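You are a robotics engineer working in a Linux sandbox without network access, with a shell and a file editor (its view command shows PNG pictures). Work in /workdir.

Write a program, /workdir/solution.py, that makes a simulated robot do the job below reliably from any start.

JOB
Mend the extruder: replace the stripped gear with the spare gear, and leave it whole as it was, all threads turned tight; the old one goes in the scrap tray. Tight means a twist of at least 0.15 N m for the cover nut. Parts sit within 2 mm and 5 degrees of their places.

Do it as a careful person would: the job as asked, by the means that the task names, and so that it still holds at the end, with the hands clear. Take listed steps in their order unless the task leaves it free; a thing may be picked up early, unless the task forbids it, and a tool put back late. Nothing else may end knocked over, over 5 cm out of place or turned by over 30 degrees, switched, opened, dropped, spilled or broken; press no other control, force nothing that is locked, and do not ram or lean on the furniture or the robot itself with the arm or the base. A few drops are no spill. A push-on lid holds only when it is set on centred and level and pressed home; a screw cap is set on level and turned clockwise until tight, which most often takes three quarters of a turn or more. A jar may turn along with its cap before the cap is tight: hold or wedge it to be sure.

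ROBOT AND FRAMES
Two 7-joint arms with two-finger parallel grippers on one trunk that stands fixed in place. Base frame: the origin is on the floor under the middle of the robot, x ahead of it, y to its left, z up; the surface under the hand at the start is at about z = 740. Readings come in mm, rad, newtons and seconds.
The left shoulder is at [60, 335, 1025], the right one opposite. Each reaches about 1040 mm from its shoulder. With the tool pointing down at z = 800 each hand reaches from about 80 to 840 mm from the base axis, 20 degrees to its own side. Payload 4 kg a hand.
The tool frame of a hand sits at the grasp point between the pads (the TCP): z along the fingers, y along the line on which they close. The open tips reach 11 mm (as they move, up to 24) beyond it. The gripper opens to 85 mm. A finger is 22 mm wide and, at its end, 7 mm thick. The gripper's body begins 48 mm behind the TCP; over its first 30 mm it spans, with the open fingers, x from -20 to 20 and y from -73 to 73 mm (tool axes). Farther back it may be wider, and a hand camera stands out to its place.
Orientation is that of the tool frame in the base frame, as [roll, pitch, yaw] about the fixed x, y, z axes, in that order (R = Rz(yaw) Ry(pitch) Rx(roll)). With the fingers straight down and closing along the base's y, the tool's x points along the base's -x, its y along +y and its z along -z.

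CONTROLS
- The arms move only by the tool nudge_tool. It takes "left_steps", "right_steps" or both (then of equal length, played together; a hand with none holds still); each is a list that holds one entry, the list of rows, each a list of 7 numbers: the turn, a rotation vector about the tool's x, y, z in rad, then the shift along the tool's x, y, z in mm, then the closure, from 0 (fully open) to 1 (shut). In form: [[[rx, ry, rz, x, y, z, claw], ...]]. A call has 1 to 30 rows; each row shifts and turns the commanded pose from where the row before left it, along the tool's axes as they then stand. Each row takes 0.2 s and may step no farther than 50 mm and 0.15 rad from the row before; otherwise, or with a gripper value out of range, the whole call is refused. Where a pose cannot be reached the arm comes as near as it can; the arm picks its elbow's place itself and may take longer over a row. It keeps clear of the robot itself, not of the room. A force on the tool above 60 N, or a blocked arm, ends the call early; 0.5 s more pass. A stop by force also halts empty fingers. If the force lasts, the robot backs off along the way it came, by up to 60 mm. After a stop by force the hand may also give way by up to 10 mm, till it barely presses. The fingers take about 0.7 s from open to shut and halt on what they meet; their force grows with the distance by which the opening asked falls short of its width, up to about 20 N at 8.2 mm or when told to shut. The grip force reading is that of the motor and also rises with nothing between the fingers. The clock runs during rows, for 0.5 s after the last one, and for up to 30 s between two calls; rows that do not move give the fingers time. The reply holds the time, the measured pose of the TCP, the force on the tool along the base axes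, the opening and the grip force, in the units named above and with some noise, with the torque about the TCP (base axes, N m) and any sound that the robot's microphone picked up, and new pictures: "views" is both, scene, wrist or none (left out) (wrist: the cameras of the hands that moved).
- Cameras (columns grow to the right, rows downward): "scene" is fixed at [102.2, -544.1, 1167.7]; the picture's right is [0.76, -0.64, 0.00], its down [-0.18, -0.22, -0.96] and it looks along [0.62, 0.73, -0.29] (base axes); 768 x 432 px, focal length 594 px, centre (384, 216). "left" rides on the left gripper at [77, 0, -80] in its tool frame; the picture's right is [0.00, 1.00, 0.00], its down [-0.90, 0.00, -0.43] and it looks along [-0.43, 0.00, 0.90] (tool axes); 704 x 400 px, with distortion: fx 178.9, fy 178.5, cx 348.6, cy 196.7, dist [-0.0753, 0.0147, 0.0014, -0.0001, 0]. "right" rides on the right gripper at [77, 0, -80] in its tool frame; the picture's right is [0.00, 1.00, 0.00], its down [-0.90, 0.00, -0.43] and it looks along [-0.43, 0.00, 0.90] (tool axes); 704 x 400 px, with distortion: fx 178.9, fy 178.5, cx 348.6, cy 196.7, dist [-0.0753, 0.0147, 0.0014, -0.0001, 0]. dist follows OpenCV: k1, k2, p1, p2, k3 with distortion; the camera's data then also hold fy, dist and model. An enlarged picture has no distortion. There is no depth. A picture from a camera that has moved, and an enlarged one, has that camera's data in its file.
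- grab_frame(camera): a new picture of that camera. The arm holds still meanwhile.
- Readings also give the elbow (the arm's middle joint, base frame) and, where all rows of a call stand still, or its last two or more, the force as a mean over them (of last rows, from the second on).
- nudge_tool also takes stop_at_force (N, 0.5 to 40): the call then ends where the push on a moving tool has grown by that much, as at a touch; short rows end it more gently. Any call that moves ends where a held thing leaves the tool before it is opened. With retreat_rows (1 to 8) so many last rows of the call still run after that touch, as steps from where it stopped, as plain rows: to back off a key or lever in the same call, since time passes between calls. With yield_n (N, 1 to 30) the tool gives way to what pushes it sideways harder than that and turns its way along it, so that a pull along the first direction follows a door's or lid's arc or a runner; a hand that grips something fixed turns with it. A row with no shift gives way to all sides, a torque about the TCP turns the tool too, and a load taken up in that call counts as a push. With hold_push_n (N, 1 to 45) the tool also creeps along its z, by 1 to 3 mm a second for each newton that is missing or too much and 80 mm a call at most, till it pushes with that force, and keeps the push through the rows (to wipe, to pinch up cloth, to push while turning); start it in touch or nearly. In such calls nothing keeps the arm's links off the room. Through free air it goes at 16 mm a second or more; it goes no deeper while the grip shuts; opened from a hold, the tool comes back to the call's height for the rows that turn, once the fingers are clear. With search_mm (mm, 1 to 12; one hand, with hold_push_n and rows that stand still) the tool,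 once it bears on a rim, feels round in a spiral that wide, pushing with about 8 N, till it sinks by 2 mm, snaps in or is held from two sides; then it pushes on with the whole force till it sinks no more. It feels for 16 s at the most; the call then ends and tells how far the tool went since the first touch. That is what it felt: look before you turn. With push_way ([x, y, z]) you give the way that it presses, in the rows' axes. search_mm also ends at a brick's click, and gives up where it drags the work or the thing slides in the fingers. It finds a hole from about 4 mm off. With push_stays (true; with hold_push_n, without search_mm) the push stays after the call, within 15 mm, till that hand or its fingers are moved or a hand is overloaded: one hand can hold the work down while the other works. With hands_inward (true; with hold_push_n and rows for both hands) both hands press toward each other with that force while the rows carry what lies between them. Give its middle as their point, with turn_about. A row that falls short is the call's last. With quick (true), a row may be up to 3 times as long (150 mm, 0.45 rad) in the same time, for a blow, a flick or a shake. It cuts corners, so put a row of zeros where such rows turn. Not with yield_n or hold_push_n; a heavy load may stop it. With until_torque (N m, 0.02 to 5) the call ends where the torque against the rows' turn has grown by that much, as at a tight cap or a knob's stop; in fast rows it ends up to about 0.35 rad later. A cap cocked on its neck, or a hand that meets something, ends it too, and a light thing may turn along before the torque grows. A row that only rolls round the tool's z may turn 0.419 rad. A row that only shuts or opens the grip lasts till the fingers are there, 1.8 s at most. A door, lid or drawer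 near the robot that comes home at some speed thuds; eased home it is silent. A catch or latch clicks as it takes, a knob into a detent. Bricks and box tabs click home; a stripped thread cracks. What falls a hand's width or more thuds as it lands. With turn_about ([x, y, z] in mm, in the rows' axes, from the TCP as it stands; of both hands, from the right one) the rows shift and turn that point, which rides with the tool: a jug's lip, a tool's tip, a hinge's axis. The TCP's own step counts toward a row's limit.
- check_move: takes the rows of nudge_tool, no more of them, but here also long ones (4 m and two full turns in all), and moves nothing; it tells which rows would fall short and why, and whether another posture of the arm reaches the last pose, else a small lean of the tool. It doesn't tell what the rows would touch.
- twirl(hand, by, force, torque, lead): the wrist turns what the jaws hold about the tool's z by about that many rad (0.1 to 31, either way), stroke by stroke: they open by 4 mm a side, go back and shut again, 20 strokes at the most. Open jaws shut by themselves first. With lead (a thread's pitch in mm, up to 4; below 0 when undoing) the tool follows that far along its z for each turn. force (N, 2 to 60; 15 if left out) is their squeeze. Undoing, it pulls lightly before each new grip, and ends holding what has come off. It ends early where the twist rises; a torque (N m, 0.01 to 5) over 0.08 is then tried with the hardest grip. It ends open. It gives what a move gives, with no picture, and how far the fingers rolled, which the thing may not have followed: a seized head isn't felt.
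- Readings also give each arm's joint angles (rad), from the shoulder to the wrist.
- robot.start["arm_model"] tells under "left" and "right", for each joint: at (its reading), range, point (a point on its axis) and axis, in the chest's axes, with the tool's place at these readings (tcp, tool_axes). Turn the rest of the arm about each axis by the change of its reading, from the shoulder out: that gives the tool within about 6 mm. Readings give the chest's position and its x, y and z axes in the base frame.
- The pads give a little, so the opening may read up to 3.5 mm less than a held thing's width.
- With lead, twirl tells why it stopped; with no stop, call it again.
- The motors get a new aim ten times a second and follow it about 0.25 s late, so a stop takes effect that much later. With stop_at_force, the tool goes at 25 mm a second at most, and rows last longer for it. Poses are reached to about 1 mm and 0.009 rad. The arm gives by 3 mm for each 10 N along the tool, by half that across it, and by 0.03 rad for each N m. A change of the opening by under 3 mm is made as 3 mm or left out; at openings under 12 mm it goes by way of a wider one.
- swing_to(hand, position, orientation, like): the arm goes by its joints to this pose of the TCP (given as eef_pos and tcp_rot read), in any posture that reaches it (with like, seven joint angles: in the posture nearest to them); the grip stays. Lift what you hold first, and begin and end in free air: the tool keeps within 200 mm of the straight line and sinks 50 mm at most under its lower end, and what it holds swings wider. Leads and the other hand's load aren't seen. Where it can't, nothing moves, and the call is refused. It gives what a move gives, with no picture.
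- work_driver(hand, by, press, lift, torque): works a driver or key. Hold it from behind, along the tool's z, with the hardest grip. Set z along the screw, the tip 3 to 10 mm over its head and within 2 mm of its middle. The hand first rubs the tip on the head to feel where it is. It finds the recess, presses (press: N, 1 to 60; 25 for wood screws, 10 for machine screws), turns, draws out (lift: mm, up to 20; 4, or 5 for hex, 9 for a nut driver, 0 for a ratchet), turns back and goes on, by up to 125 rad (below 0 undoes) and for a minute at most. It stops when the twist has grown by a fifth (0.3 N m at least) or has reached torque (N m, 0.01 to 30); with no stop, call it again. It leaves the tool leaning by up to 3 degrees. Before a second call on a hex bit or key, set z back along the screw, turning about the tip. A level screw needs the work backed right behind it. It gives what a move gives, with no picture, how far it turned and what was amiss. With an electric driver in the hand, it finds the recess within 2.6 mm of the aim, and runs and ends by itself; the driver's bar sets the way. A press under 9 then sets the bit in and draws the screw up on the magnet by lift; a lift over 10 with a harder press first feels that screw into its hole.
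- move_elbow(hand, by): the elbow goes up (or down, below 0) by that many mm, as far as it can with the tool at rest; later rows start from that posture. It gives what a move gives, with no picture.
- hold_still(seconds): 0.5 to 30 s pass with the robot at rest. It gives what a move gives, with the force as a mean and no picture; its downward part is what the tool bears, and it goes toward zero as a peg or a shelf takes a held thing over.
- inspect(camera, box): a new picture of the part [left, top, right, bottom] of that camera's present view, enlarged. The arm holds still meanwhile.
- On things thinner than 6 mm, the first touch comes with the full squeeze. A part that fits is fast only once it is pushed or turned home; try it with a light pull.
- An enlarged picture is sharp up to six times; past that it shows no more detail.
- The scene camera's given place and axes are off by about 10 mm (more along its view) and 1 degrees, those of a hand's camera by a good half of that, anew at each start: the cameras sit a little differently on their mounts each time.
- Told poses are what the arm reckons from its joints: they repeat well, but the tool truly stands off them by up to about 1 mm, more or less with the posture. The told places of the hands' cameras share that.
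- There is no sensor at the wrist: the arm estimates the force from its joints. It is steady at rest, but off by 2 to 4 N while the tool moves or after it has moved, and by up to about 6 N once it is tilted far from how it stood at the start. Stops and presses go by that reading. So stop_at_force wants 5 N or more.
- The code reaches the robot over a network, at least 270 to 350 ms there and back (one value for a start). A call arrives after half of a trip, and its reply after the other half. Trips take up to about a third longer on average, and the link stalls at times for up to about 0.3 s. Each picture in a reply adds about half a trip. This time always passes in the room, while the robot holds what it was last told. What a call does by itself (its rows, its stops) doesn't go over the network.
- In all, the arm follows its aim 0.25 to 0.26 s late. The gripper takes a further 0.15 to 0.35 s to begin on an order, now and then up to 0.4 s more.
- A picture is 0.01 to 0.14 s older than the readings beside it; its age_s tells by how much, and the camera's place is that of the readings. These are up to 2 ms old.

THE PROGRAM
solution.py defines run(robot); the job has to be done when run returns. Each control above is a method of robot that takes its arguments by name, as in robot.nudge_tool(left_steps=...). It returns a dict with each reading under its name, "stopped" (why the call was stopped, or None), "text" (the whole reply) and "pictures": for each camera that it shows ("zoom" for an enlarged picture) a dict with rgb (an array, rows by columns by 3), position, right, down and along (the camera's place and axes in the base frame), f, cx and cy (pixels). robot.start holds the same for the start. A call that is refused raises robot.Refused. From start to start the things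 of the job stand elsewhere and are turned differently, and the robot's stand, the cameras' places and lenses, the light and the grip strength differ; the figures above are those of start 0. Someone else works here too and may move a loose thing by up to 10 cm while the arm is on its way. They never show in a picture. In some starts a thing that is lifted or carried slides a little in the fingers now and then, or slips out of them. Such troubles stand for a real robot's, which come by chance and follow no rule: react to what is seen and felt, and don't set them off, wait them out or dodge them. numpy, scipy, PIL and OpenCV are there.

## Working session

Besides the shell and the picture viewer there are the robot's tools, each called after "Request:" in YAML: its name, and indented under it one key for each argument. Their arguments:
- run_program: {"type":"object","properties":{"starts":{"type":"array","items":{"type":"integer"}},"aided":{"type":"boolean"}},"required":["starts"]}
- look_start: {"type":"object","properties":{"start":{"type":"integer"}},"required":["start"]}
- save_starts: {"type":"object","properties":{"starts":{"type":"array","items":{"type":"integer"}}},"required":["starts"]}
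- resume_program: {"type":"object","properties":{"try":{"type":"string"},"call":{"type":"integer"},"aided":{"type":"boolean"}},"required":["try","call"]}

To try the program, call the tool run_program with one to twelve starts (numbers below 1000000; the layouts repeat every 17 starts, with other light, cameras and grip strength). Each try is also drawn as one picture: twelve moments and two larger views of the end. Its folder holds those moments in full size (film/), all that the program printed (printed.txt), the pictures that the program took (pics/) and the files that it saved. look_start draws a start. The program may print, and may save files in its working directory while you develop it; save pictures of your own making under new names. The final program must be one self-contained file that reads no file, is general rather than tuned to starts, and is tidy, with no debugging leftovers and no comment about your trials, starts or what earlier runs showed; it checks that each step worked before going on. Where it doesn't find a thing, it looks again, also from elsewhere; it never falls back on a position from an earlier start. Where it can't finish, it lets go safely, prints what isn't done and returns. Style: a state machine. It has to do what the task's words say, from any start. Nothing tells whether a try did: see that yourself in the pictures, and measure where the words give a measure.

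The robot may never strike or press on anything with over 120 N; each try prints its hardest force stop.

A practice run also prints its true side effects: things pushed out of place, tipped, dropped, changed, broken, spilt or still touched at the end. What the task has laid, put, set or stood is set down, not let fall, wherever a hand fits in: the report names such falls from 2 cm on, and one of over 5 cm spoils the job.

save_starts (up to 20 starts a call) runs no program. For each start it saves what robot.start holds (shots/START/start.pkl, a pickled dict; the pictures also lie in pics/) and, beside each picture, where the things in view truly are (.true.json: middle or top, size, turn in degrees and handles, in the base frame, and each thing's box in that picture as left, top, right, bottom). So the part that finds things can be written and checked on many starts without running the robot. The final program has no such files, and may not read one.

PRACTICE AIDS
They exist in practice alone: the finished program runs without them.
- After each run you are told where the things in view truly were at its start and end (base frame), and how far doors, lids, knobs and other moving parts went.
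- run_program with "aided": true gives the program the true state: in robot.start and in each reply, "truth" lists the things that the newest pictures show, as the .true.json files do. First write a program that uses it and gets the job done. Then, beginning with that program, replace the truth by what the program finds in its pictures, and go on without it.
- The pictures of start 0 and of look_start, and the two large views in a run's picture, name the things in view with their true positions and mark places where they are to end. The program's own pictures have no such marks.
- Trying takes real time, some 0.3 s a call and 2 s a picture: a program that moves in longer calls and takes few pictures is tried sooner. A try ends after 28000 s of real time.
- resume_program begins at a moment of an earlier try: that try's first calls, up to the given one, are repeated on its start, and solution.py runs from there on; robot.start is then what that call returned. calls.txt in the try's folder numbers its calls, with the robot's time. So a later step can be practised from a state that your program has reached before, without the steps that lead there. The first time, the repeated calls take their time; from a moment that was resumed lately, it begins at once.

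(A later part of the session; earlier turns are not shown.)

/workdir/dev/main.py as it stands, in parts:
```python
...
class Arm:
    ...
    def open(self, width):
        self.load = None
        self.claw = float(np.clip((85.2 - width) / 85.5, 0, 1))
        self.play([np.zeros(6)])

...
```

```bash
cd /workdir/dev; sed -n 1000,1471p main.py
```

```text
        if part.pose is not None:
            point = np.array([*part.pose[:2, 3], self.table_z])
            arm = self.nearest_arm(point)
            yield arm, self.viewpoint(arm, point + X * 30, 200)
            yield arm, self.viewpoint(arm, point, 230, 2.4)
        for shift, height, winding in (((-150, 110), 280, 0.3), ((70, 70), 220, 0.3), ((70, 60), 200, 4.7),
                                       ((-200, 250), 280, 0.3), ((0, 260), 260, 0.3)):
            for arm in sorted(self.arms, key=lambda arm: arm is not self.active):
                point = self.site[:3, 3] + [shift[0], shift[1] * arm.side, 0]
                yield arm, self.viewpoint(arm, point, height, winding)

    def search(self, part):
        """Looks for a loose part, from more and more places."""
        for arm, tool in self.lookouts(part):
            self.travel(arm, tool)
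            view = self.look(arm)
            self.plan.chart(view, self.table_z)
            found = self.spot(arm, view, part) if part.symmetry else self.spot_anyhow(arm, view, part)
            if found:
                return
        raise Setback(f'the {part.name} is nowhere to be seen')

    def spot(self, arm, view, part):
        """Takes a closer look wherever a wide view seems to show a part; tells whether it stands there."""
        for guess in self.plan.spots(view, part, self.table_z, part.stand):
            pose = self.measure(arm, part, guess, 12)
            if pose is not None:
                part.pose, part.lost = pose, False
                return True
        return False

    def spot_anyhow(self, arm, view, part):
        """The same for a nut or gear that may lie in any attitude, and on top of something."""
        view.screens = view.screens[:1]
        eye = view.camera[:3, 3]
        twins = [other.pose[:3, 3] for other in self.parts if type(other) is type(part) and not other.lost]
        for guess in self.plan.spots(view, part, self.table_z, part.stand):
            sight = (eye - guess[:3, 3]) / norm(eye - guess[:3, 3])
            if all(norm(np.cross(twin - eye, sight)) > part.radius + 3 for twin in twins):
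                if gap(arm.pose, view.tool) + abs(arm.pose[2, 3] - view.tool[2, 3]) > 5 or arm is not self.active:
                    self.travel(arm, view.tool)
                point = guess[:3, 3] + 45 * sight
                fits = fit_anyhow(self.look(arm, point, part.radius + 25, extruder=False), part, point, 65)
                fit = max(fits, key=lambda fit: fit.quality)
                point = apply(fit.pose, Z * part.waist)
                point += sight / sight[2] * max(0, self.table_z + 8 - point[2])
                if fit.quality > 0.4 and self.examine(part, point):
                    return True
        return False

    def close_views(self, part, point):
        """Views of a point from as many sides as the hand can get to."""
        arm = self.nearest_arm(point)
        for winding in (0.3, 1.9, 3.4, 4.8):
            low = self.viewpoint(arm, point, 80, winding)
            for tool in (low, self.aloft(low)):
                if not self.hides(apply(tool, CAMERA), point) and self.crowding(tool, part, frame(point)) == 0:
                    self.travel(arm, tool)
                    yield self.look(arm, point, part.radius + 22)
                    break

    def examine(self, part, point):
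        """Finds how a nut or gear lies: what fits one close view has to fit another, and clear the table."""
        views = list(islice(self.close_views(part, point), 2))
        options = []
        for first, second in permutations(views, 2):
            for fit in fit_anyhow(first, part, point, 30):
                check = fit_freely(second, part, fit.pose, 5, 4, 0.07)
                sunk = max(0, self.table_z - 1.5 - part.bottom(check.pose))
                pose = check.pose if second is views[-1] else fit.pose
                options.append(((fit.quality + check.quality) / 2 - 0.03 * sunk, pose))
        quality, pose = max(options, key=lambda option: option[0], default=(0, None))
        if quality > 0.56:
            part.pose, part.lost = pose, False
        return quality > 0.56

    def check_grip(self, arm):
        """Measures how the part sits between the pads."""
        part = arm.load
        view = arm.look((arm.pose @ part.held)[:3, 3], max(36, 0.8 * part.radius + 12))
        leeway = np.vstack([turned(spans(part.drift, 0.7, 0, 0.01, part.sway), inv(part.held)),
                            turned(spans(z=8), inv(view.tool @ part.held)), spans(yaw=part.play)])
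        fit = fit_part([view], part, view.tool @ part.held, leeway)
        if fit.quality < 0.4:
            raise Setback(f'the {part.name} has shifted in the fingers')
        part.held = inv(view.tool) @ fit.pose

    # -- handling

    def reach_for(self, part, goal=None, tilts=None):
        """Brings an open hand round a part, seeing on the way that it is still there."""
        arm, tool = self.choose_grip(part, goal, tilts)
        self.use(arm)
        self.rise(arm)
        arm.open(part.opening)
        self.travel(arm, self.aloft(raised(tool, 36)))
        for slack in (12, 4):
            pose = self.measure(arm, part, part.pose, slack)
            if pose is None:
                part.lost = True
                raise Setback(f'the {part.name} is not where it was')
            turn = wrapped(yaw_of(pose) - yaw_of(part.pose)) if part.symmetry else 0.0
            tool = frame(pose[:3, 3], Z * turn) @ frame(-part.pose[:3, 3]) @ tool
            part.pose = pose
            if abs(turn) > 0.5:
                raise Setback(f'the {part.name} lies the other way round')
            if slack > 4:
                arm.move(raised(tool, 36))
        self.lower(arm, tool, 22)
        if arm.pose[2, 3] > tool[2, 3] + 2.5:
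            part.lost = True
            raise Setback(f'the hand met something on its way to the {part.name}')
        return arm

    def lower(self, arm, tool, free, beyond=0.0):
        """Lowers the hand to a pose, lining up until the height at which it may first touch."""
        for height in (free + 4, free + 1.5):
            arm.move(raised(tool, height), step=8)
        if gap(arm.pose, tool) > 4:
            raise Setback(f'the {arm.name} arm falls short')
        if free > 10:
            arm.feel(raised(tool, 3))
        for _ in range(2):
            if not arm.feel(raised(tool, -beyond)) or arm.pose[2, 3] < tool[2, 3] + 1:
                break

    def grasp(self, arm, part):
        """Shuts the fingers, which centre the part and square its axis with the pads."""
        held = inv(arm.pose) @ part.pose
        arm.shut()
        if arm.reading('width') < EMPTY or abs(arm.reading('width') - part.width) > 3 and not part.fallen:
            arm.open(part.opening)
            part.lost = True
            raise Setback(f'the fingers did not close on the {part.name}')
        square = Rotation.align_vectors([held[:3, 2] * [1, 0, 1]], [held[:3, 2]])[0].as_matrix()
        arm.load, part.held = part, frame(held[:3, 3] * [1, 0, 1], square @ held[:3, :3])

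    def lift(self, arm, part):
        """Draws the held part gently off what it stands on or in."""
        if part.seated:
            self.plan.chart(self.look(arm), self.table_z)
        part.seated = False
        if arm.feel(raised(arm.pose, 26 if gap(part.pose, self.site) < 60 else 6), force=14):
            arm.open(part.opening)
            part.lost = True
            raise Setback(f'the {part.name} does not come free')
        self.rise(arm)

    def take(self, part, goal=None):
        arm = self.reach_for(part, goal)
        self.grasp(arm, part)
        self.lift(arm, part)
        return arm

    def hover(self, arm, goal, height):
        """Holds the part over a goal; gives that goal, turned as far as the part allows to suit the arm."""
        part = arm.load
        tool = self.best_tool(arm, part, goal, part.held)[1]
        if tool is None:
            raise Setback(f'the {part.name} cannot be put in place with this grip')
        self.travel(arm, raised(tool, height))
        return tool @ part.held

    def release(self, arm, pose):
        part = arm.load
        arm.open(part.opening)
        part.pose = pose
        arm.move(raised(arm.pose, 30), step=10)

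    def set_down(self, arm, goal):
        """Feels its way down with the held part, which hangs just over a goal, lets go and sees it stand."""
        part, tool = arm.load, goal @ inv(arm.load.held)
        arm.feel(raised(tool, -4))
        if arm.pose[2, 3] > tool[2, 3] + 9:
            raise Setback(f'something is in the way of the {part.name}')
        part.lost, fallen = True, part.fallen
        self.release(arm, goal)
        if not fallen:
            if self.measure(arm, part, upright(goal, goal[2, 3]), 6, depth=3) is None:
                raise Setback(f'the {part.name} does not stand where it was set down')
            part.lost = False

    def park(self, arm):
        """Sets the held part down on the table; a fallen one is turned toward upright, and left to settle."""
        part = arm.load
        for place in islice(self.parking_places(arm, part), 20):
            tool = (self.easiest(arm, part, self.righting_poses(arm, place)) if part.fallen
                    else self.best_tool(arm, part, place, part.held))[1]
            if tool is not None:
                self.travel(arm, raised(tool, 14))
                self.set_down(arm, tool @ part.held)
                return
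        raise Setback(f'there is no room for the {part.name}')

    def insert(self, arm, depth):
        """Puts the held part onto its studs or into its seat, which it enters by a depth."""
        part = arm.load
        home = raised(arm.site @ part.home, part.thread)
        for _ in range(3):
            goal = self.hover(arm, home, depth + 12)
            self.check_grip(arm)
            tool = goal @ inv(part.held)
            self.lower(arm, tool, depth + 1, beyond=2)
            if arm.pose[2, 3] > tool[2, 3] + 1.5:
                down = [float(value) for value in -arm.pose[2, :3]]
                arm.play([np.zeros(6)] * 5, hold_push_n=8, search_mm=3, push_way=down)
            if arm.pose[2, 3] < tool[2, 3] + 1.5:
                self.release(arm, home)
                part.lost = not (self.look_at_home(arm, part) and part.seated)
                if part.lost:
                    raise Setback(f'the {part.name} does not sit right')
                return
            arm.feel(raised(tool, depth + 12), force=14)
        raise Setback(f'the {part.name} does not go home')

    def let_go(self):
        """Sets down whatever a hand holds, and lifts the hands."""
        for arm in self.arms:
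            with suppress(Setback):
                if arm.load:
                    self.park(arm)
            with suppress(Setback):
                if arm.load:
                    arm.load.lost = True
                    arm.feel(raised(arm.pose, self.table_z + 10 - arm.pose[2, 3]))
                    self.release(arm, arm.pose @ arm.load.held)
            with suppress(Setback):
                self.rise(arm)


class Job(Bench):
    """The state machine: each state is a method that returns the name of the next one."""

    def survey(self):
        """Calibrates both cameras, measures the extruder with each and maps the table."""
        self.active = None
        for arm in self.arms:
            self.stand_by(arm)
        for arm in self.arms:
            self.travel(arm, pointing_down((430, 130 * arm.side, self.table_z + 280), 0.2 * arm.side, 0.35))
            arm.calibrate()
            self.find_extruder(arm)
            self.map_table(arm)
        if gap(*(arm.site @ self.old.home for arm in self.arms)) > 6:
            raise Setback('the two cameras disagree about the extruder')
        self.plan.find_backdrop(self.site[0, 3] + 70)
        for part in (*self.nuts, self.cover, self.old):
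            part.pose, part.seated, part.lost = self.site @ part.home, True, False
        return 'unscrew'

    def find_extruder(self, arm):
        """Looks for two nuts that stand as far apart as the studs."""
        nut, pair = self.nuts[0], NutPair('extruder')
        arm.site = None
        for x, y, tilt in ((420, 100, -0.35), (470, 0, -0.35), (440, 250, -0.35), (380, 100, 0.1)):
            self.travel(arm, pointing_down((x, y * arm.side, self.table_z + 280), 0.2 * arm.side, tilt))
            spots = self.plan.spots(self.look(arm), nut, self.table_z, nut.home[2, 3])
            for first, second in combinations(spots, 2):
                if abs(gap(first, second) - np.ptp(STUDS)) < 9:
                    dx, dy = (second - first)[:2, 3]
                    pose = self.measure(arm, pair, (first + second) / 2 @ spin(np.arctan2(dy, dx)), 10, depth=10)
                    if pose is not None and self.measure_extruder(arm, pair, pose):
                        return
        raise Setback('the extruder is nowhere to be seen')

    def measure_extruder(self, arm, pair, pose):
        """Two close views give the studs' places and height, and the side on which the gear sits."""
        views = []
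        for winding in (1.5, 0.3):
            self.travel(arm, self.viewpoint(arm, pose[:3, 3], 65, winding))
            views.append(arm.look(pose[:3, 3], 30 + 25 * winding))
        fit = fit_part(views, pair, pose, spans(6, 6, 10, yaw=0.08))
        if fit.quality < 0.6:
            return False
        sites = [raised(fit.pose, -self.nuts[0].home[2, 3]) @ spin(way) for way in (0, pi)]
        self.site = arm.site = max(
            sites, key=lambda site: fit_part(views, self.cover, site @ self.cover.home, spans(1, 1, 1)).quality)
        self.table_z = self.site[2, 3]
        return True

    def map_table(self, arm):
        """Charts the table on an arm's side, and notes the spare gear and the tray if they show."""
        for shift, height in (((70, 70), 220), ((-130, 110), 280)):
            point = self.site[:3, 3] + [shift[0], shift[1] * arm.side, 0]
            self.travel(arm, self.viewpoint(arm, point, height))
            view = self.look(arm)
            self.plan.chart(view, self.table_z)
            for part in (self.spare, self.tray):
                if part.lost:
                    self.spot(arm, view, part)

    def recover(self):
        """Finds what has slipped or been moved and makes it fit to be taken again."""
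        for _ in range(TRIES):
            part = next((part for part in self.parts if part.lost), None)
            if part is None:
                return
            self.find_again(part)
            if not self.lies_well(part):
                part.lost = True
                self.park(self.take(part))
        raise Setback(f'the {part.name} does not stay upright')

    def find_again(self, part):
        part.seated = False
        if part.pose is not None and part.home is not None and gap(part.pose, self.site @ part.home) < 40:
            home = (self.site @ part.home)[:3, 3]
            arm = self.nearest_arm(home)
            self.travel(arm, self.aloft(self.viewpoint(arm, home, 55)))
            if self.look_at_home(arm, part):
                return
        self.search(part)

    def lies_well(self, part):
        """Tells whether a part that has been found may stay where it is."""
        if part is self.tray or part.seated or part is self.old and self.in_tray(part):
            return True
        free = self.room(apply(part.pose, part.body), part) > 3 and part.bottom(part.pose) < self.table_z + 4
        if free and part.pose[2, 2] > np.cos(0.2):
            part.pose = upright(part.pose, self.table_z + part.stand)
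        return not part.fallen and (free or isinstance(part, Gear))

    def in_tray(self, part):
        place = apply(inv(self.tray.pose), part.pose[:3, 3])
        return abs(place[:2]).max() < 30 and place[2] < 14

    def unscrew(self):
        """Takes the next nut off and sets it down on the table."""
        nut = next((nut for nut in self.nuts if nut.seated), None)
        if nut is None:
            return 'lift_cover'
        self.twirl_off(self.reach_for(nut, tilts=(0.0,)), nut)
        return 'unscrew'

    def twirl_off(self, arm, nut):
        if not any('come off' in arm.twirl(-31, lead=-PITCH, force=25)[1] for _ in range(5)):
            nut.lost = True
            raise Setback('a nut does not come off')
        arm.claw = 1.0
        arm.load, nut.held = nut, nut.grip(0.0, 0.0)
        self.lift(arm, nut)
        self.park(arm)

    def lift_cover(self):
        if self.cover.seated:
            self.park(self.take(self.cover))
        return 'scrap_gear'

    def scrap_gear(self):
        """Takes the stripped gear out and stands it in the tray."""
        if self.in_tray(self.old):
            self.old.done = True
            return 'fit_gear'
        standing = frame(Z * (Tray.floor + self.old.stand))
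        arm = self.reach_for(self.old, self.tray.pose @ standing)
        if self.old.seated:
            self.spare.home = self.old.home @ spin(yaw_of(self.old.pose) - yaw_of(self.site))
        self.grasp(arm, self.old)
        self.lift(arm, self.old)
        for _ in range(3):
            goal = self.hover(arm, self.tray.pose @ standing, 42)
            pose = self.measure(arm, self.tray, self.tray.pose, 15)
            if pose is not None:
                self.tray.pose, goal = pose, frame((pose @ standing)[:3, 3], goal[:3, :3])
                arm.move(raised(goal @ inv(self.old.held), 14), step=20)
                self.set_down(arm, goal)
                return 'scrap_gear'
            self.search(self.tray)
        raise Setback('the tray could not be measured')

    def fit_gear(self):
        self.put_home(self.spare, 9)
        self.spare.done = True
        return 'fit_cover'

    def fit_cover(self):
        self.put_home(self.cover, 22)
        self.cover.done = True
        return 'screw_on'

    def put_home(self, part, depth):
        if not part.seated:
            self.insert(self.take(part, raised(self.site @ part.home, part.thread)), depth)

    def screw_on(self):
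        """Puts the next nut on its stud and turns it tight."""
        nut = next((nut for nut in self.nuts if not nut.done), None)
        if nut is None:
            return 'withdraw'
        self.put_home(nut, 8)
        arm, tool = self.choose_grip(nut, tilts=(0.0,))
        if arm is not self.active or gap(arm.pose, tool) > 10 or arm.reading('width') < 30:
            self.use(arm)
            self.rise(arm)
            arm.open(nut.opening)
            self.travel(arm, raised(tool, 30))
        self.run_down(arm, nut)
        self.tighten(arm, nut)
        nut.done = True
        self.rise(arm)
        return 'screw_on'

    def see_nut(self, arm, nut):
        """How far a nut on its stud stands over its seat, and where its ribs are."""
        home = arm.site @ nut.home
        view = arm.look(home[:3, 3] + Z * 3, 36)
        fit = fit_part([view], nut, raised(home, 3), spans(1.5, 1.5, 6))
        if fit.quality < 0.45:
            nut.lost = True
            raise Setback('the nut is not on its stud')
        height = fit.pose[2, 3] - home[2, 3]
        nut.pose = raised(home, np.clip(height, 0, THREAD))
        return height, rib_phase(view, fit.pose)

    def surround(self, arm, nut):
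        """Centres the open hand on a nut on its stud."""
        for _ in range(2):
            arm.move(pointing_down(nut.pose[:3, 3] + Z * (nut.grip_z + PAD_DEPTH), yaw_of(arm.pose)), step=8)

    def run_down(self, arm, nut):
        """Turns a nut through the length of its thread; one that jams on the way is taken off again."""
        height = self.see_nut(arm, nut)[0]
        to_go = 2 * pi * np.clip(height + 2, 0, THREAD) / PITCH
        for _ in range(6):
            if to_go > 0.5:
                self.surround(arm, nut)
                to_go -= arm.twirl(min(to_go, 31), lead=PITCH, force=20, torque=0.2)[0]
                height = self.see_nut(arm, nut)[0]
        if height > 2.8:
            self.surround(arm, nut)
            self.twirl_off(arm, nut)
            raise Setback('the nut does not run down its thread')

    def tighten(self, arm, nut):
        """Strokes with the hardest grip, until the pads have twice slipped and left the ribs where they were."""
        start, stroke = 2.4 + 0.9 * arm.side, 3.5 * RIB
        firm, ribs, slips = False, 0.0, 0
        for _ in range(20):
            arm.wind_to(start)
            self.surround(arm, nut)
            before, (height, ribs) = ribs, self.see_nut(arm, nut)
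            slips = slips + 1 if firm and abs(wrapped(ribs - before)) < 1.2 else 0
            if slips >= 2 and height < 2:
                return
            arm.shut()
            arm.roll(stroke, pace=0.25)
            firm = arm.reading('gripper_force') > FIRM and abs(arm.reading('width') - nut.width) < 2
            arm.open(32)
        raise Setback('the nut does not get tight')

    def withdraw(self):
        self.stand_by(self.active)
        return 'done'

    def run(self, state='survey'):
        while state != 'done' and self.setbacks < TRIES:
            try:
                if state != 'survey':
                    self.recover()
                state, self.setbacks = getattr(self, state)(), 0
            except Setback as setback:
                print(f'{state}: {setback}')
                self.setbacks += 1
                self.let_go()
        jobs = {'scrap the stripped gear': [self.old], 'fit the spare gear': [self.spare],
                'refit the cover': [self.cover], 'tighten the nuts': self.nuts}
        left = [job for job, parts in jobs.items() if not all(part.done for part in parts)]
        print('Not done: ' + ', '.join(left) if left else 'The extruder is mended.')


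def run(robot):
    Job(robot).run()
```

```bash
cd /workdir; cp dev/main.py solution.py; python -c "import ast;ast.parse(open('solution.py').read())"; cat dev/mk.sh; cat dev/x3.py
```

```text
#!/bin/sh
# usage: mk.sh [experiment.py|-] [run call]
cd /workdir; cat dev/main.py dev/dbg.py > solution.py
[ -n "$1" ] && [ "$1" != "-" ] && cat dev/$1 >> solution.py
[ -n "$2" ] && python3 -c "
import pickle,base64,zlib
s=pickle.load(open('runs/$2/dbg.pkl','rb'))['snaps'][$3]
print('CKPT =',base64.b64encode(zlib.compress(s)))" >> solution.py
python3 -m py_compile solution.py; rm -rf __pycache__
_rnd = np.random.default_rng(0); _dropped = set(); _travel0 = Bench.travel
def _travel(self, arm, target):
    part = arm.load; key = (id(part), 'insert' in _stack() or 'put_home' in _stack())
    if part and key not in _dropped and 'recover' not in _stack() and 'let_go' not in _stack() and _rnd.random() < ODDS.get(part.name, 0):
        _dropped.add(key); self.rise(arm)
        p = apply(self.site, (_rnd.uniform(-90, 90), _rnd.uniform(95, 170), 0))
        if min(norm(p[:2] - o.pose[:2, 3]) - o.radius for o in self.parts if o is not part and not o.lost) > 35:
            tilt = 0 if part is self.cover else _rnd.uniform(0.6, 1.4)
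            over = frame([*p[:2], arm.pose[2, 3]], arm.pose[:3, :3]) if part is self.cover else pointing_down(p + Z * 150, 2.2 * arm.side)
            _travel0(self, arm, over); back = arm.pose
            if tilt:
                arm.move(arm.pose @ frame(turn=Y * tilt)); arm.move(raised(arm.pose, -_rnd.uniform(30, 90)))
            arm.load = None; arm.open(part.width + 16); arm.move(raised(arm.pose, 60)); arm.move(back); arm.claw = 1.0; arm.load = part
            log('DROP', part.name, 'tilt %.2f' % tilt); arm.shut()
    _dropped.add(key)
    _travel0(self, arm, target)
Bench.travel = _travel
ODDS = {'cover nut': .7, 'cover': .3, 'stripped gear': .9, 'spare gear': .9}
def experiment(job, state):
    global _rnd
    _rnd = np.random.default_rng(int(abs(job.link.readings['left_eef_pos'][0] * 1000 + job.link.readings['right_eef_pos'][1] * 10)))
    job.run(state)
```

Request:
run_program:
  starts: [29,30,31,32,33,17]

```text
start 29: the program ran to its end; ended at 1409 s after 447 calls; force stops 0; side effects: none; picture: runs/023_start29/film.png
truly, at the start (base frame, mm): spare gear middle [551.0, -32.0, 759.0], turned -99.0 degrees; extruder cover middle [681.0, -76.0, 825.0], turned -90.0 degrees; cover nut middle [681.0, -31.0, 837.0], turned -90.0 degrees; cover nut middle [681.0, -121.0, 837.0], turned -90.0 degrees; stripped gear middle [681.0, -86.0, 808.0], turned -84.0 degrees; scrap tray top [681.0, 139.0, 744.0], turned 90.0 degrees
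truly, at the end (base frame, mm): spare gear middle [681.0, -86.0, 808.0], turned -96.0 degrees; extruder cover middle [681.0, -76.0, 825.0], turned -91.0 degrees; cover nut middle [681.0, -31.0, 837.0], turned -114.0 degrees; cover nut middle [681.0, -121.0, 837.0], turned -115.0 degrees; stripped gear middle [681.0, 138.0, 763.0], turned -168.0 degrees; scrap tray top [681.0, 139.0, 744.0], turned 90.0 degrees; yellow fuse middle [655.0, -374.0, 756.0], turned -90.0 degrees; wireless module middle [655.0, -464.0, 754.0], turned -90.0 degrees; blue motor driver middle [707.0, -374.0, 759.0], turned -90.0 degrees; gold motor driver middle [707.0, -419.0, 759.0], turned -90.0 degrees; scrap tray middle [681.0, 139.0, 749.0], turned -90.0 degrees; blue motor driver middle [707.0, -464.0, 759.0], turned -90.0 degrees
The extruder is mended.

start 30: the program ran to its end; ended at 1305 s after 372 calls; force stops 0; side effects: none; picture: runs/023_start30/film.png
truly, at the start (base frame, mm): spare gear middle [492.0, -105.0, 759.0], turned -142.0 degrees; extruder cover middle [681.0, -26.0, 825.0], turned -90.0 degrees; cover nut middle [681.0, 19.0, 837.0], turned -90.0 degrees; cover nut middle [681.0, -71.0, 837.0], turned -90.0 degrees; stripped gear middle [681.0, -36.0, 808.0], turned -84.0 degrees; scrap tray top [725.0, 101.0, 744.0], turned -126.0 degrees; yellow fuse middle [655.0, -324.0, 756.0], turned -90.0 degrees
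truly, at the end (base frame, mm): spare gear middle [681.0, -36.0, 808.0], turned -144.0 degrees; extruder cover middle [681.0, -26.0, 825.0], turned -90.0 degrees; cover nut middle [681.0, 19.0, 837.0], turned 43.0 degrees; cover nut middle [681.0, -71.0, 837.0], turned -135.0 degrees; stripped gear middle [727.0, 102.0, 763.0], turned -90.0 degrees; scrap tray top [725.0, 101.0, 744.0], turned -126.0 degrees; yellow fuse middle [655.0, -324.0, 756.0], turned -90.0 degrees; red fuse middle [655.0, -369.0, 756.0], turned -90.0 degrees; wireless module middle [655.0, -414.0, 754.0], turned -90.0 degrees; blue motor driver middle [707.0, -324.0, 759.0], turned -90.0 degrees; gold motor driver middle [707.0, -369.0, 759.0], turned -90.0 degrees; blue motor driver middle [707.0, -414.0, 759.0], turned -90.0 degrees; blue motor driver middle [707.0, -459.0, 759.0], turned -90.0 degrees
The extruder is mended.

start 31: the program ran to its end; ended at 1319 s after 404 calls; force stops 0; side effects: none; picture: runs/023_start31/film.png
truly, at the start (base frame, mm): spare gear middle [470.0, -69.0, 759.0], turned 162.0 degrees; extruder cover middle [631.0, 24.0, 825.0], turned -90.0 degrees; cover nut middle [631.0, 69.0, 837.0], turned -90.0 degrees; cover nut middle [631.0, -21.0, 837.0], turned -90.0 degrees; stripped gear middle [631.0, 14.0, 808.0], turned -84.0 degrees; scrap tray top [631.0, 239.0, 744.0], turned 90.0 degrees; scrap tray middle [631.0, 239.0, 749.0], turned -90.0 degrees; yellow fuse middle [605.0, -274.0, 756.0], turned -90.0 degrees; red fuse middle [605.0, -319.0, 756.0], turned -90.0 degrees; blue motor driver middle [657.0, -274.0, 759.0], turned -90.0 degrees; gold motor driver middle [657.0, -319.0, 759.0], turned -90.0 degrees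; wireless module middle [605.0, -364.0, 754.0], turned -90.0 degrees; blue motor driver middle [657.0, -364.0, 759.0], turned -90.0 degrees
truly, at the end (base frame, mm): spare gear middle [631.0, 14.0, 808.0], turned -168.0 degrees; extruder cover middle [632.0, 23.0, 825.0], turned -90.0 degrees; cover nut middle [631.0, 69.0, 837.0], turned 46.0 degrees; cover nut middle [631.0, -21.0, 837.0], turned -130.0 degrees; stripped gear middle [631.0, 239.0, 763.0], turned -108.0 degrees; scrap tray top [631.0, 239.0, 744.0], turned 90.0 degrees; red fuse middle [605.0, -319.0, 756.0], turned -90.0 degrees; yellow fuse middle [605.0, -274.0, 756.0], turned -90.0 degrees; wireless module middle [605.0, -364.0, 754.0], turned -90.0 degrees; scrap tray middle [631.0, 239.0, 749.0], turned -90.0 degrees; gold motor driver middle [657.0, -319.0, 759.0], turned -90.0 degrees; blue motor driver middle [657.0, -274.0, 759.0], turned -90.0 degrees; blue motor driver middle [657.0, -364.0, 759.0], turned -90.0 degrees; blue motor driver middle [657.0, -409.0, 759.0], turned -90.0 degrees
lift_cover: the cover is not where it was
lift_cover: the cover is not where it was
lift_cover: the cover slipped out of the fingers
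The extruder is mended.

start 32: the program ran to its end; ended at 1253 s after 356 calls; force stops 0; side effects: none; picture: runs/023_start32/film.png
truly, at the start (base frame, mm): spare gear middle [698.0, -148.0, 759.0], turned -94.0 degrees; extruder cover middle [631.0, -26.0, 825.0], turned -90.0 degrees; cover nut middle [631.0, 19.0, 837.0], turned -90.0 degrees; cover nut middle [631.0, -71.0, 837.0], turned -90.0 degrees; stripped gear middle [631.0, -36.0, 808.0], turned -84.0 degrees; scrap tray top [631.0, 189.0, 744.0], turned 90.0 degrees; yellow fuse middle [605.0, -324.0, 756.0], turned -90.0 degrees; red fuse middle [605.0, -369.0, 756.0], turned -90.0 degrees; blue motor driver middle [657.0, -324.0, 759.0], turned -90.0 degrees; wireless module middle [605.0, -414.0, 754.0], turned -90.0 degrees; gold motor driver middle [657.0, -369.0, 759.0], turned -90.0 degrees; scrap tray middle [631.0, 189.0, 749.0], turned -90.0 degrees; blue motor driver middle [657.0, -414.0, 759.0], turned -90.0 degrees; blue motor driver middle [657.0, -459.0, 759.0], turned -90.0 degrees
truly, at the end (base frame, mm): spare gear middle [631.0, -36.0, 808.0], turned -96.0 degrees; extruder cover middle [631.0, -26.0, 825.0], turned -90.0 degrees; cover nut middle [631.0, 19.0, 837.0], turned -129.0 degrees; cover nut middle [631.0, -71.0, 837.0], turned -129.0 degrees; stripped gear middle [631.0, 188.0, 763.0], turned -108.0 degrees; scrap tray top [631.0, 189.0, 744.0], turned 90.0 degrees; yellow fuse middle [605.0, -324.0, 756.0], turned -90.0 degrees; red fuse middle [605.0, -369.0, 756.0], turned -90.0 degrees; wireless module middle [605.0, -414.0, 754.0], turned -90.0 degrees; blue motor driver middle [657.0, -324.0, 759.0], turned -90.0 degrees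; gold motor driver middle [657.0, -369.0, 759.0], turned -90.0 degrees; scrap tray middle [631.0, 189.0, 749.0], turned -90.0 degrees; blue motor driver middle [657.0, -414.0, 759.0], turned -90.0 degrees; blue motor driver middle [657.0, -459.0, 759.0], turned -90.0 degrees
The extruder is mended.

start 33: the program ran to its end; ended at 1228 s after 358 calls; force stops 0; side effects: none; picture: runs/023_start33/film.png
truly, at the start (base frame, mm): spare gear middle [392.0, -243.0, 759.0], turned -178.0 degrees; extruder cover middle [581.0, -76.0, 825.0], turned -90.0 degrees; cover nut middle [581.0, -31.0, 837.0], turned -90.0 degrees; cover nut middle [581.0, -121.0, 837.0], turned -90.0 degrees; stripped gear middle [581.0, -86.0, 808.0], turned -84.0 degrees; scrap tray top [581.0, 139.0, 744.0], turned 90.0 degrees; scrap tray middle [581.0, 139.0, 749.0], turned -90.0 degrees; yellow fuse middle [555.0, -374.0, 756.0], turned -90.0 degrees
truly, at the end (base frame, mm): spare gear middle [581.0, -87.0, 808.0], turned 180.0 degrees; extruder cover middle [581.0, -77.0, 825.0], turned -90.0 degrees; cover nut middle [581.0, -31.0, 837.0], turned -118.0 degrees; cover nut middle [581.0, -121.0, 837.0], turned -117.0 degrees; stripped gear middle [581.0, 138.0, 763.0], turned -108.0 degrees; scrap tray top [581.0, 139.0, 744.0], turned 90.0 degrees; yellow fuse middle [555.0, -374.0, 756.0], turned -90.0 degrees; red fuse middle [555.0, -419.0, 756.0], turned -90.0 degrees; blue motor driver middle [607.0, -374.0, 759.0], turned -90.0 degrees; wireless module middle [555.0, -464.0, 754.0], turned -90.0 degrees; gold motor driver middle [607.0, -419.0, 759.0], turned -90.0 degrees; scrap tray middle [581.0, 139.0, 749.0], turned -90.0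 degrees; blue motor driver middle [607.0, -464.0, 759.0], turned -90.0 degrees; blue motor driver middle [607.0, -509.0, 759.0], turned -90.0 degrees
The extruder is mended.

start 17: the program ran to its end; ended at 678 s after 183 calls; force stops 0; side effects: none; picture: runs/023_start17/film.png
truly, at the start (base frame, mm): spare gear middle [706.0, -97.0, 759.0], turned -147.0 degrees; extruder cover middle [631.0, 24.0, 825.0], turned -90.0 degrees; cover nut middle [631.0, 69.0, 837.0], turned -90.0 degrees; cover nut middle [631.0, -21.0, 837.0], turned -90.0 degrees; stripped gear middle [631.0, 14.0, 808.0], turned -84.0 degrees; scrap tray top [594.0, 160.0, 744.0], turned -10.0 degrees; scrap tray middle [594.0, 160.0, 749.0], turned 170.0 degrees; yellow fuse middle [605.0, -274.0, 756.0], turned -90.0 degrees; red fuse middle [605.0, -319.0, 756.0], turned -90.0 degrees; blue motor driver middle [657.0, -274.0, 759.0], turned -90.0 degrees; wireless module middle [605.0, -364.0, 754.0], turned -90.0 degrees; gold motor driver middle [657.0, -319.0, 759.0], turned -90.0 degrees; blue motor driver middle [657.0, -364.0, 759.0], turned -90.0 degrees
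truly, at the end (base frame, mm): spare gear middle [762.0, -58.0, 759.0], turned -147.0 degrees; extruder cover middle [414.0, -44.0, 745.0], turned -90.0 degrees; cover nut middle [509.0, 50.0, 747.0], turned 89.0 degrees; cover nut middle [542.0, -92.0, 747.0], turned -90.0 degrees; stripped gear middle [593.0, 159.0, 763.0], turned -100.0 degrees; scrap tray top [594.0, 160.0, 744.0], turned -10.0 degrees; extruder leaflet middle [888.0, -7.0, 873.0], turned -87.0 degrees; blue motor driver middle [657.0, -274.0, 759.0], turned -90.0 degrees; yellow fuse middle [605.0, -274.0, 756.0], turned -90.0 degrees; gold motor driver middle [657.0, -319.0, 759.0], turned -90.0 degrees; scrap tray middle [594.0, 160.0, 749.0], turned 170.0 degrees; red fuse middle [605.0, -319.0, 756.0], turned -90.0 degrees; blue motor driver middle [657.0, -364.0, 759.0], turned -90.0 degrees; wireless module middle [605.0, -364.0, 754.0], turned -90.0 degrees; blue motor driver middle [657.0, -409.0, 759.0], turned -90.0 degrees
fit_gear: the spare gear is not where it was
fit_gear: no hand can get at the spare gear
fit_gear: no hand can get at the spare gear
fit_gear: no hand can get at the spare gear
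fit_gear: no hand can get at the spare gear
fit_gear: no hand can get at the spare gear
fit_gear: no hand can get at the spare gear
fit_gear: no hand can get at the spare gear
Not done: fit the spare gear, refit the cover, tighten the nuts
```

View /workdir/runs/023_start17/film.png

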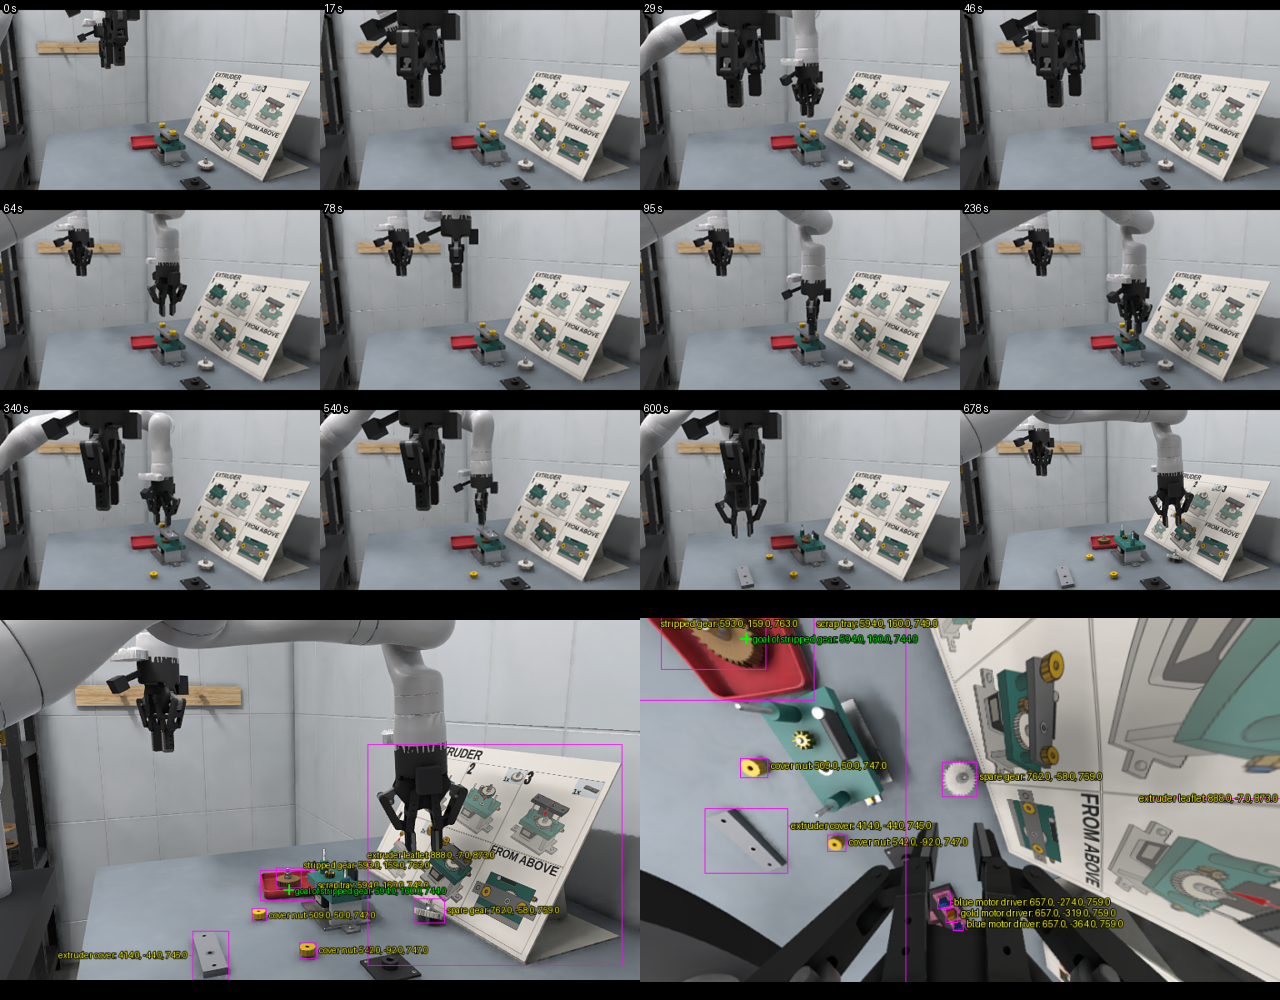

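```bash
cd /workdir; ls runs/023_start17 runs/023_start17/pics | head -100; tail -30 runs/023_start17/calls.txt | cut -c1-200; cat dev/t9.py; cat dev/dbg.py
```

```text
runs/023_start17:
calls.txt
film
film.png
pics
printed.txt
solution.py

runs/023_start17/pics:
000_left.json
000_left.png
000_right.json
000_right.png
000_scene.json
000_scene.png
007_zoom.json
007_zoom.png
011_zoom.json
011_zoom.png
015_zoom.json
015_zoom.png
017_zoom.json
017_zoom.png
021_zoom.json
021_zoom.png
025_zoom.json
025_zoom.png
028_zoom.json
028_zoom.png
031_zoom.json
031_zoom.png
034_zoom.json
034_zoom.png
037_zoom.json
037_zoom.png
043_zoom.json
043_zoom.png
047_zoom.json
047_zoom.png
051_zoom.json
051_zoom.png
053_zoom.json
053_zoom.png
057_zoom.json
057_zoom.png
061_zoom.json
061_zoom.png
064_zoom.json
064_zoom.png
068_zoom.json
068_zoom.png
073_zoom.json
073_zoom.png
077_zoom.json
077_zoom.png
090_zoom.json
090_zoom.png
098_zoom.json
098_zoom.png
105_zoom.json
105_zoom.png
108_zoom.json
108_zoom.png
121_zoom.json
121_zoom.png
130_zoom.json
130_zoom.png
135_zoom.json
135_zoom.png
139_zoom.json
139_zoom.png
146_zoom.json
146_zoom.png
155_zoom.json
155_zoom.png
161_zoom.json
161_zoom.png
164_zoom.json
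164_zoom.png
171_zoom.json
171_zoom.png
177_zoom.json
177_zoom.png
184_zoom.json
184_zoom.png
190_zoom.json
190_zoom.png
193_zoom.json
193_zoom.png
197_zoom.json
197_zoom.png
199_zoom.json
199_zoom.png
203_zoom.json
203_zoom.png
210_zoom.json
210_zoom.png
154 631.7 s nudge_tool
155 633.4 s nudge_tool
156 634.7 s hold_still
157 635.0 s inspect
158 636.9 s nudge_tool
159 639.2 s nudge_tool
160 640.6 s nudge_tool
161 644.4 s nudge_tool
162 645.8 s hold_still
163 646.1 s inspect
164 647.6 s nudge_tool
165 648.9 s hold_still
166 649.4 s inspect
167 651.8 s nudge_tool
168 653.2 s nudge_tool
169 654.7 s hold_still
170 655.0 s inspect
171 657.2 s hold_still
172 657.7 s inspect
173 660.5 s nudge_tool
174 662.5 s nudge_tool
175 663.8 s hold_still
176 664.1 s inspect
177 666.3 s nudge_tool
178 668.5 s nudge_tool
179 669.5 s nudge_tool
180 670.7 s nudge_tool
181 672.1 s hold_still
182 672.4 s inspect
183 678.2 s nudge_tool
import fake, main as m, numpy as np, cv2, sys
from main import *
from ds import mont
ims=[]
kind=sys.argv[1]; tilt=np.radians(float(sys.argv[2]))
for lay in (1,0,8,4):
    W=fake.W=fake.Fake(lay,0,0,0); job=Job(W); job.survey()
    part=job.nuts[0] if kind=='nut' else job.spare; part.seated=False; job.spare.lost=True
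    if kind!='nut':
        for p in (*job.nuts,job.cover,job.old): p.lost=True
    im=np.uint8(np.dstack([job.plan.backdrop.clip(0,100)*2+40,job.plan.bare*100+40,job.plan.bare*100+40])); rnd=np.random.default_rng(0)
    im=cv2.resize(im,None,fx=3,fy=3,interpolation=0); N=K=0
    for x in range(-130,131,20):
        for y in range(-130,91,15):
            p=frame(apply(job.site,(x,y,0)))@spin(rnd.uniform(0,7))@frame(turn=X*tilt); part.pose=raised(p,740-part.bottom(p))
            if job.room(apply(part.pose,part.body),part)<1 or job.room(part.pose[None,:3,3],part)<1: continue
            try: arm,tool=job.choose_grip(part); col=(0,255,0) if arm.side>0 else (0,200,255)
            except Setback: col=(255,0,0)
            c=(part.pose[:2,3]-Plan.CORNER)*1.5; cv2.circle(im,(int(c[1]),int(c[0])),5,col,-1)
    c=((job.site[:2,3]-Plan.CORNER)*1.5).astype(int); ims.append(np.ascontiguousarray(im[c[0]-170:c[0]+260,c[1]-240:c[1]+240][::-1,::-1]))
mont(ims,4,'m.png',.8)


# ------------------------------------------------------------------ debugging
import sys, time, pickle, traceback
np.set_printoptions(precision=1, suppress=True, linewidth=200)
_LOG = open('log.txt', 'w'); _N = [0]; _TRUTH = {}; _VIEWS = []
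def log(*a):
    print(*a, file=_LOG, flush=True)
def pstr(p):
    return 'None' if p is None else '%s y%.1f l%.1f' % (p[:3, 3].round(1), np.degrees(yaw_of(p)), np.degrees(lean_of(p)))
def _stack():
    f = sys._getframe(2); out = []
    while f:
        n = f.f_code.co_name
        if n == 'run': break
        if not n.startswith(('_', '<')) and n not in ('play', 'call', 'state', 'experiment') and n not in out[-1:]: out.append(n)
        f = f.f_back
    return '>'.join(out[::-1])
_call0 = Link.call
def _call(self, control, **k):
    _N[0] += 1
    r = _call0(self, control, **k)
    h = k.get('hand') or k.get('camera') or ('left' if 'left_steps' in k else 'right' if 'right_steps' in k else None)
    if control in ('inspect', 'grab_frame'):
        for t in r.get('truth') or []:
            if 'centre' in t and any(n in t['name'] for n in ('nut', 'gear', 'cover', 'tray')) and 'stand' not in t['name']:
                key = (t['name'], tuple(np.round(t['centre'], 0)), round(t['yaw']), round(t['tilt']))
                if key not in _TRUTH:
                    _TRUTH[key] = 1
                    log('      TRUTH', t['name'], t['centre'], 'yaw', t['yaw'], 'tilt', t['tilt'])
        self.truth = r.get('truth') or []
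    elif h:
        opts = {a: b for a, b in k.items() if not a.endswith('steps') and a != 'hand'}
        log('%d t%.0f %s %s %s' % (_N[0], r['clock'], h[0], _stack(), opts or ''), r[h + '_eef_pos'], 'y%.2f' % wrapped(r[h + '_tcp_rot'][2] + pi), 'F', r[h + '_contact_force'], 'Tz', r[h + '_ft_torque'][2], 'w', r[h + '_width'], r[h + '_gripper_force'], r['stopped'] or '',
            ' | '.join(l for l in r['text'].split('\n') if not l.startswith(('left_', 'right_', 'chest', 'clock')))[:260] if control == 'twirl' or 'search_mm' in k or 'sound' in r['text'] or 'heard' in r['text'] else '')
    return r
Link.call = _call
_look0 = Arm.look
def _look(self, *a, **k):
    v = _look0(self, *a, **k); v.n = _N[0]; v.truth = self.link.truth; v.hand = self.name
    _VIEWS.append(dict(n=v.n, tool=v.tool, mount=self.mount, width=v.width, f=v.focal, c=v.centre, hand=self.name, where=_stack(), truth=v.truth, site=self.site,
                       load=self.load and (self.load.name, self.load.held)))
    return v
Arm.look = _look
_fit0 = fit_part
def fit_part(views, part, guess, leeway):
    f = _fit0(views, part, guess, leeway)
    if 'fit_anyhow' in _stack() or _stack().endswith('examine>fit_freely'): return f
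    return _logfit(views, part, guess, leeway, f, _stack().split('>')[-1])
_any0 = fit_anyhow
def fit_anyhow(view, part, point, depth):
    fits = _any0(view, part, point, depth); f = max(fits, key=lambda f: f.quality); _logfit([view], part, f.guess, f.leeway, f, 'anyhow'); return fits
_ex0 = Bench.examine
def _ex(self, part, point):
    ok = _ex0(self, part, point); log('   EXAMINE', part.name, ok, pstr(part.pose), 'up %.2f' % part.pose[2, 2] if ok else ''); return ok
Bench.examine = _ex
_sn0 = Job.see_nut
def _sn(self, arm, nut):
    h, r = _sn0(self, arm, nut); log('   NUT height %.1f ribs %.1f' % (h, np.degrees(r) / 12)); return h, r
Job.see_nut = _sn
def _logfit(views, part, guess, leeway, f, where):
    p = f.pose
    v = views[-1]; names = {'cover': 'extruder cover', 'extruder': 'extruder cover'}
    c = [t for t in v.truth if t['name'] == names.get(part.name, part.name) and 'centre' in t]
    err = ''
    if c:
        t = min(c, key=lambda t: norm(np.array(t['centre']) - p[:3, 3]))
        dz = {'cover nut': 2.5, 'scrap tray': 9, 'extruder': 14.5}.get(part.name, 0)
        err = 'err %s tyaw %.1f ttilt %.1f' % ((p[:3, 3] - t['centre'] - Z * dz).round(1), t['yaw'], t['tilt'])
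    log('   %d FIT %s %s q%.2f' % (v.n, where, part.name, f.quality), pstr(p), 'moved', (p[:3, 3] - guess[:3, 3]).round(1), err)
    for d in _VIEWS:
        if d['n'] == v.n: d.setdefault('fits', []).append((part.name, guess, leeway, p, f.quality))
    return f
_spots0 = Plan.spots
def _spots(self, view, part, *a):
    s = _spots0(self, view, part, *a); log('   %d SPOTS' % view.n, part.name, [p[:2, 3].round().astype(int).tolist() for p in s]); return s
Plan.spots = _spots
_init0 = Setback.__init__
def _init(self, m): log('!!! SETBACK', m); Exception.__init__(self, m)
Setback.__init__ = _init
CKPT = None
_SNAPS = {}
def _snap(job, name):
    plain = lambda o, skip=(): {k: v for k, v in o.__dict__.items() if k not in skip}
    ix = lambda p: None if p is None else job.parts.index(p)
    return pickle.dumps(dict(state=name, n=_N[0], site=job.site, table_z=job.table_z, active=job.active and job.active.name,
        bare=np.packbits(job.plan.bare), backdrop=np.uint8(job.plan.backdrop.clip(0, 255)), parts=[plain(p) for p in job.parts],
        arms=[dict(claw=a.claw, site=a.site, mount=a.mount, load=ix(a.load), lens={k: v for k, v in a.lens.items() if k != 'rgb'}) for a in job.arms]))
def _restore(robot, snap):
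    import types
    s = pickle.loads(snap); start = dict(robot.start)
    start['pictures'] = {n: dict(a['lens'], rgb=np.zeros((400, 704, 3), np.uint8)) for n, a in zip(('left', 'right'), s['arms'])}
    if 'left_eef_pos' not in start: start.update(robot.hold_still(seconds=0.5), pictures=start['pictures'])
    job = Job(types.SimpleNamespace(start=start)); job.link.robot = robot
    job.site, job.table_z = s['site'], s['table_z']
    job.plan.bare = np.unpackbits(s['bare'])[:job.plan.bare.size].reshape(job.plan.SHAPE) > 0; job.plan.backdrop = s['backdrop'].astype(float)
    for p, d in zip(job.parts, s['parts']): p.__dict__.update(d)
    for a, d in zip(job.arms, s['arms']):
        a.claw, a.site, a.mount, a.load = d['claw'], d['site'], d['mount'], None if d['load'] is None else job.parts[d['load']]
        if a.name == s['active']: job.active = a
    _N[0] = s['n']
    return job, s['state']
def _watch(job, name):
    fn = getattr(job, name)
    def state():
        job.next = name; _SNAPS[_N[0]] = _snap(job, name); log('=== STATE', name, 'after call', _N[0])
        job.next = fn(); return job.next
    setattr(job, name, state)
_rec0 = Job.recover
def recover(self):
    if any(p.lost for p in self.parts): _SNAPS[_N[0]] = _snap(self, getattr(self, 'next', 'unscrew')); log('=== RECOVER after call', _N[0])
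    _rec0(self)
Job.recover = recover
def experiment(job, state):
    job.run(state)
def run(robot):
    t = time.process_time()
    if CKPT:
        import base64, zlib
        job, state = _restore(robot, zlib.decompress(base64.b64decode(CKPT)))
    else:
        job, state = Job(robot), 'survey'
    for name in ('survey', 'unscrew', 'lift_cover', 'scrap_gear', 'fit_gear', 'fit_cover', 'screw_on', 'withdraw'):
        _watch(job, name)
    try:
        experiment(job, state)
    except Exception:
        log(traceback.format_exc()); print(traceback.format_exc()[-700:])
    _SNAPS[_N[0]] = _snap(job, 'end')
    pickle.dump(dict(views=_VIEWS, snaps=_SNAPS, bare=np.packbits(job.plan.bare), backdrop=np.uint8(job.plan.backdrop.clip(0, 255))), open('dbg.pkl', 'wb'))
    print('clock', job.link.readings['clock'], 'calls', _N[0], 'pics', len(_VIEWS), 'cpu %.0f' % (time.process_time() - t))
```

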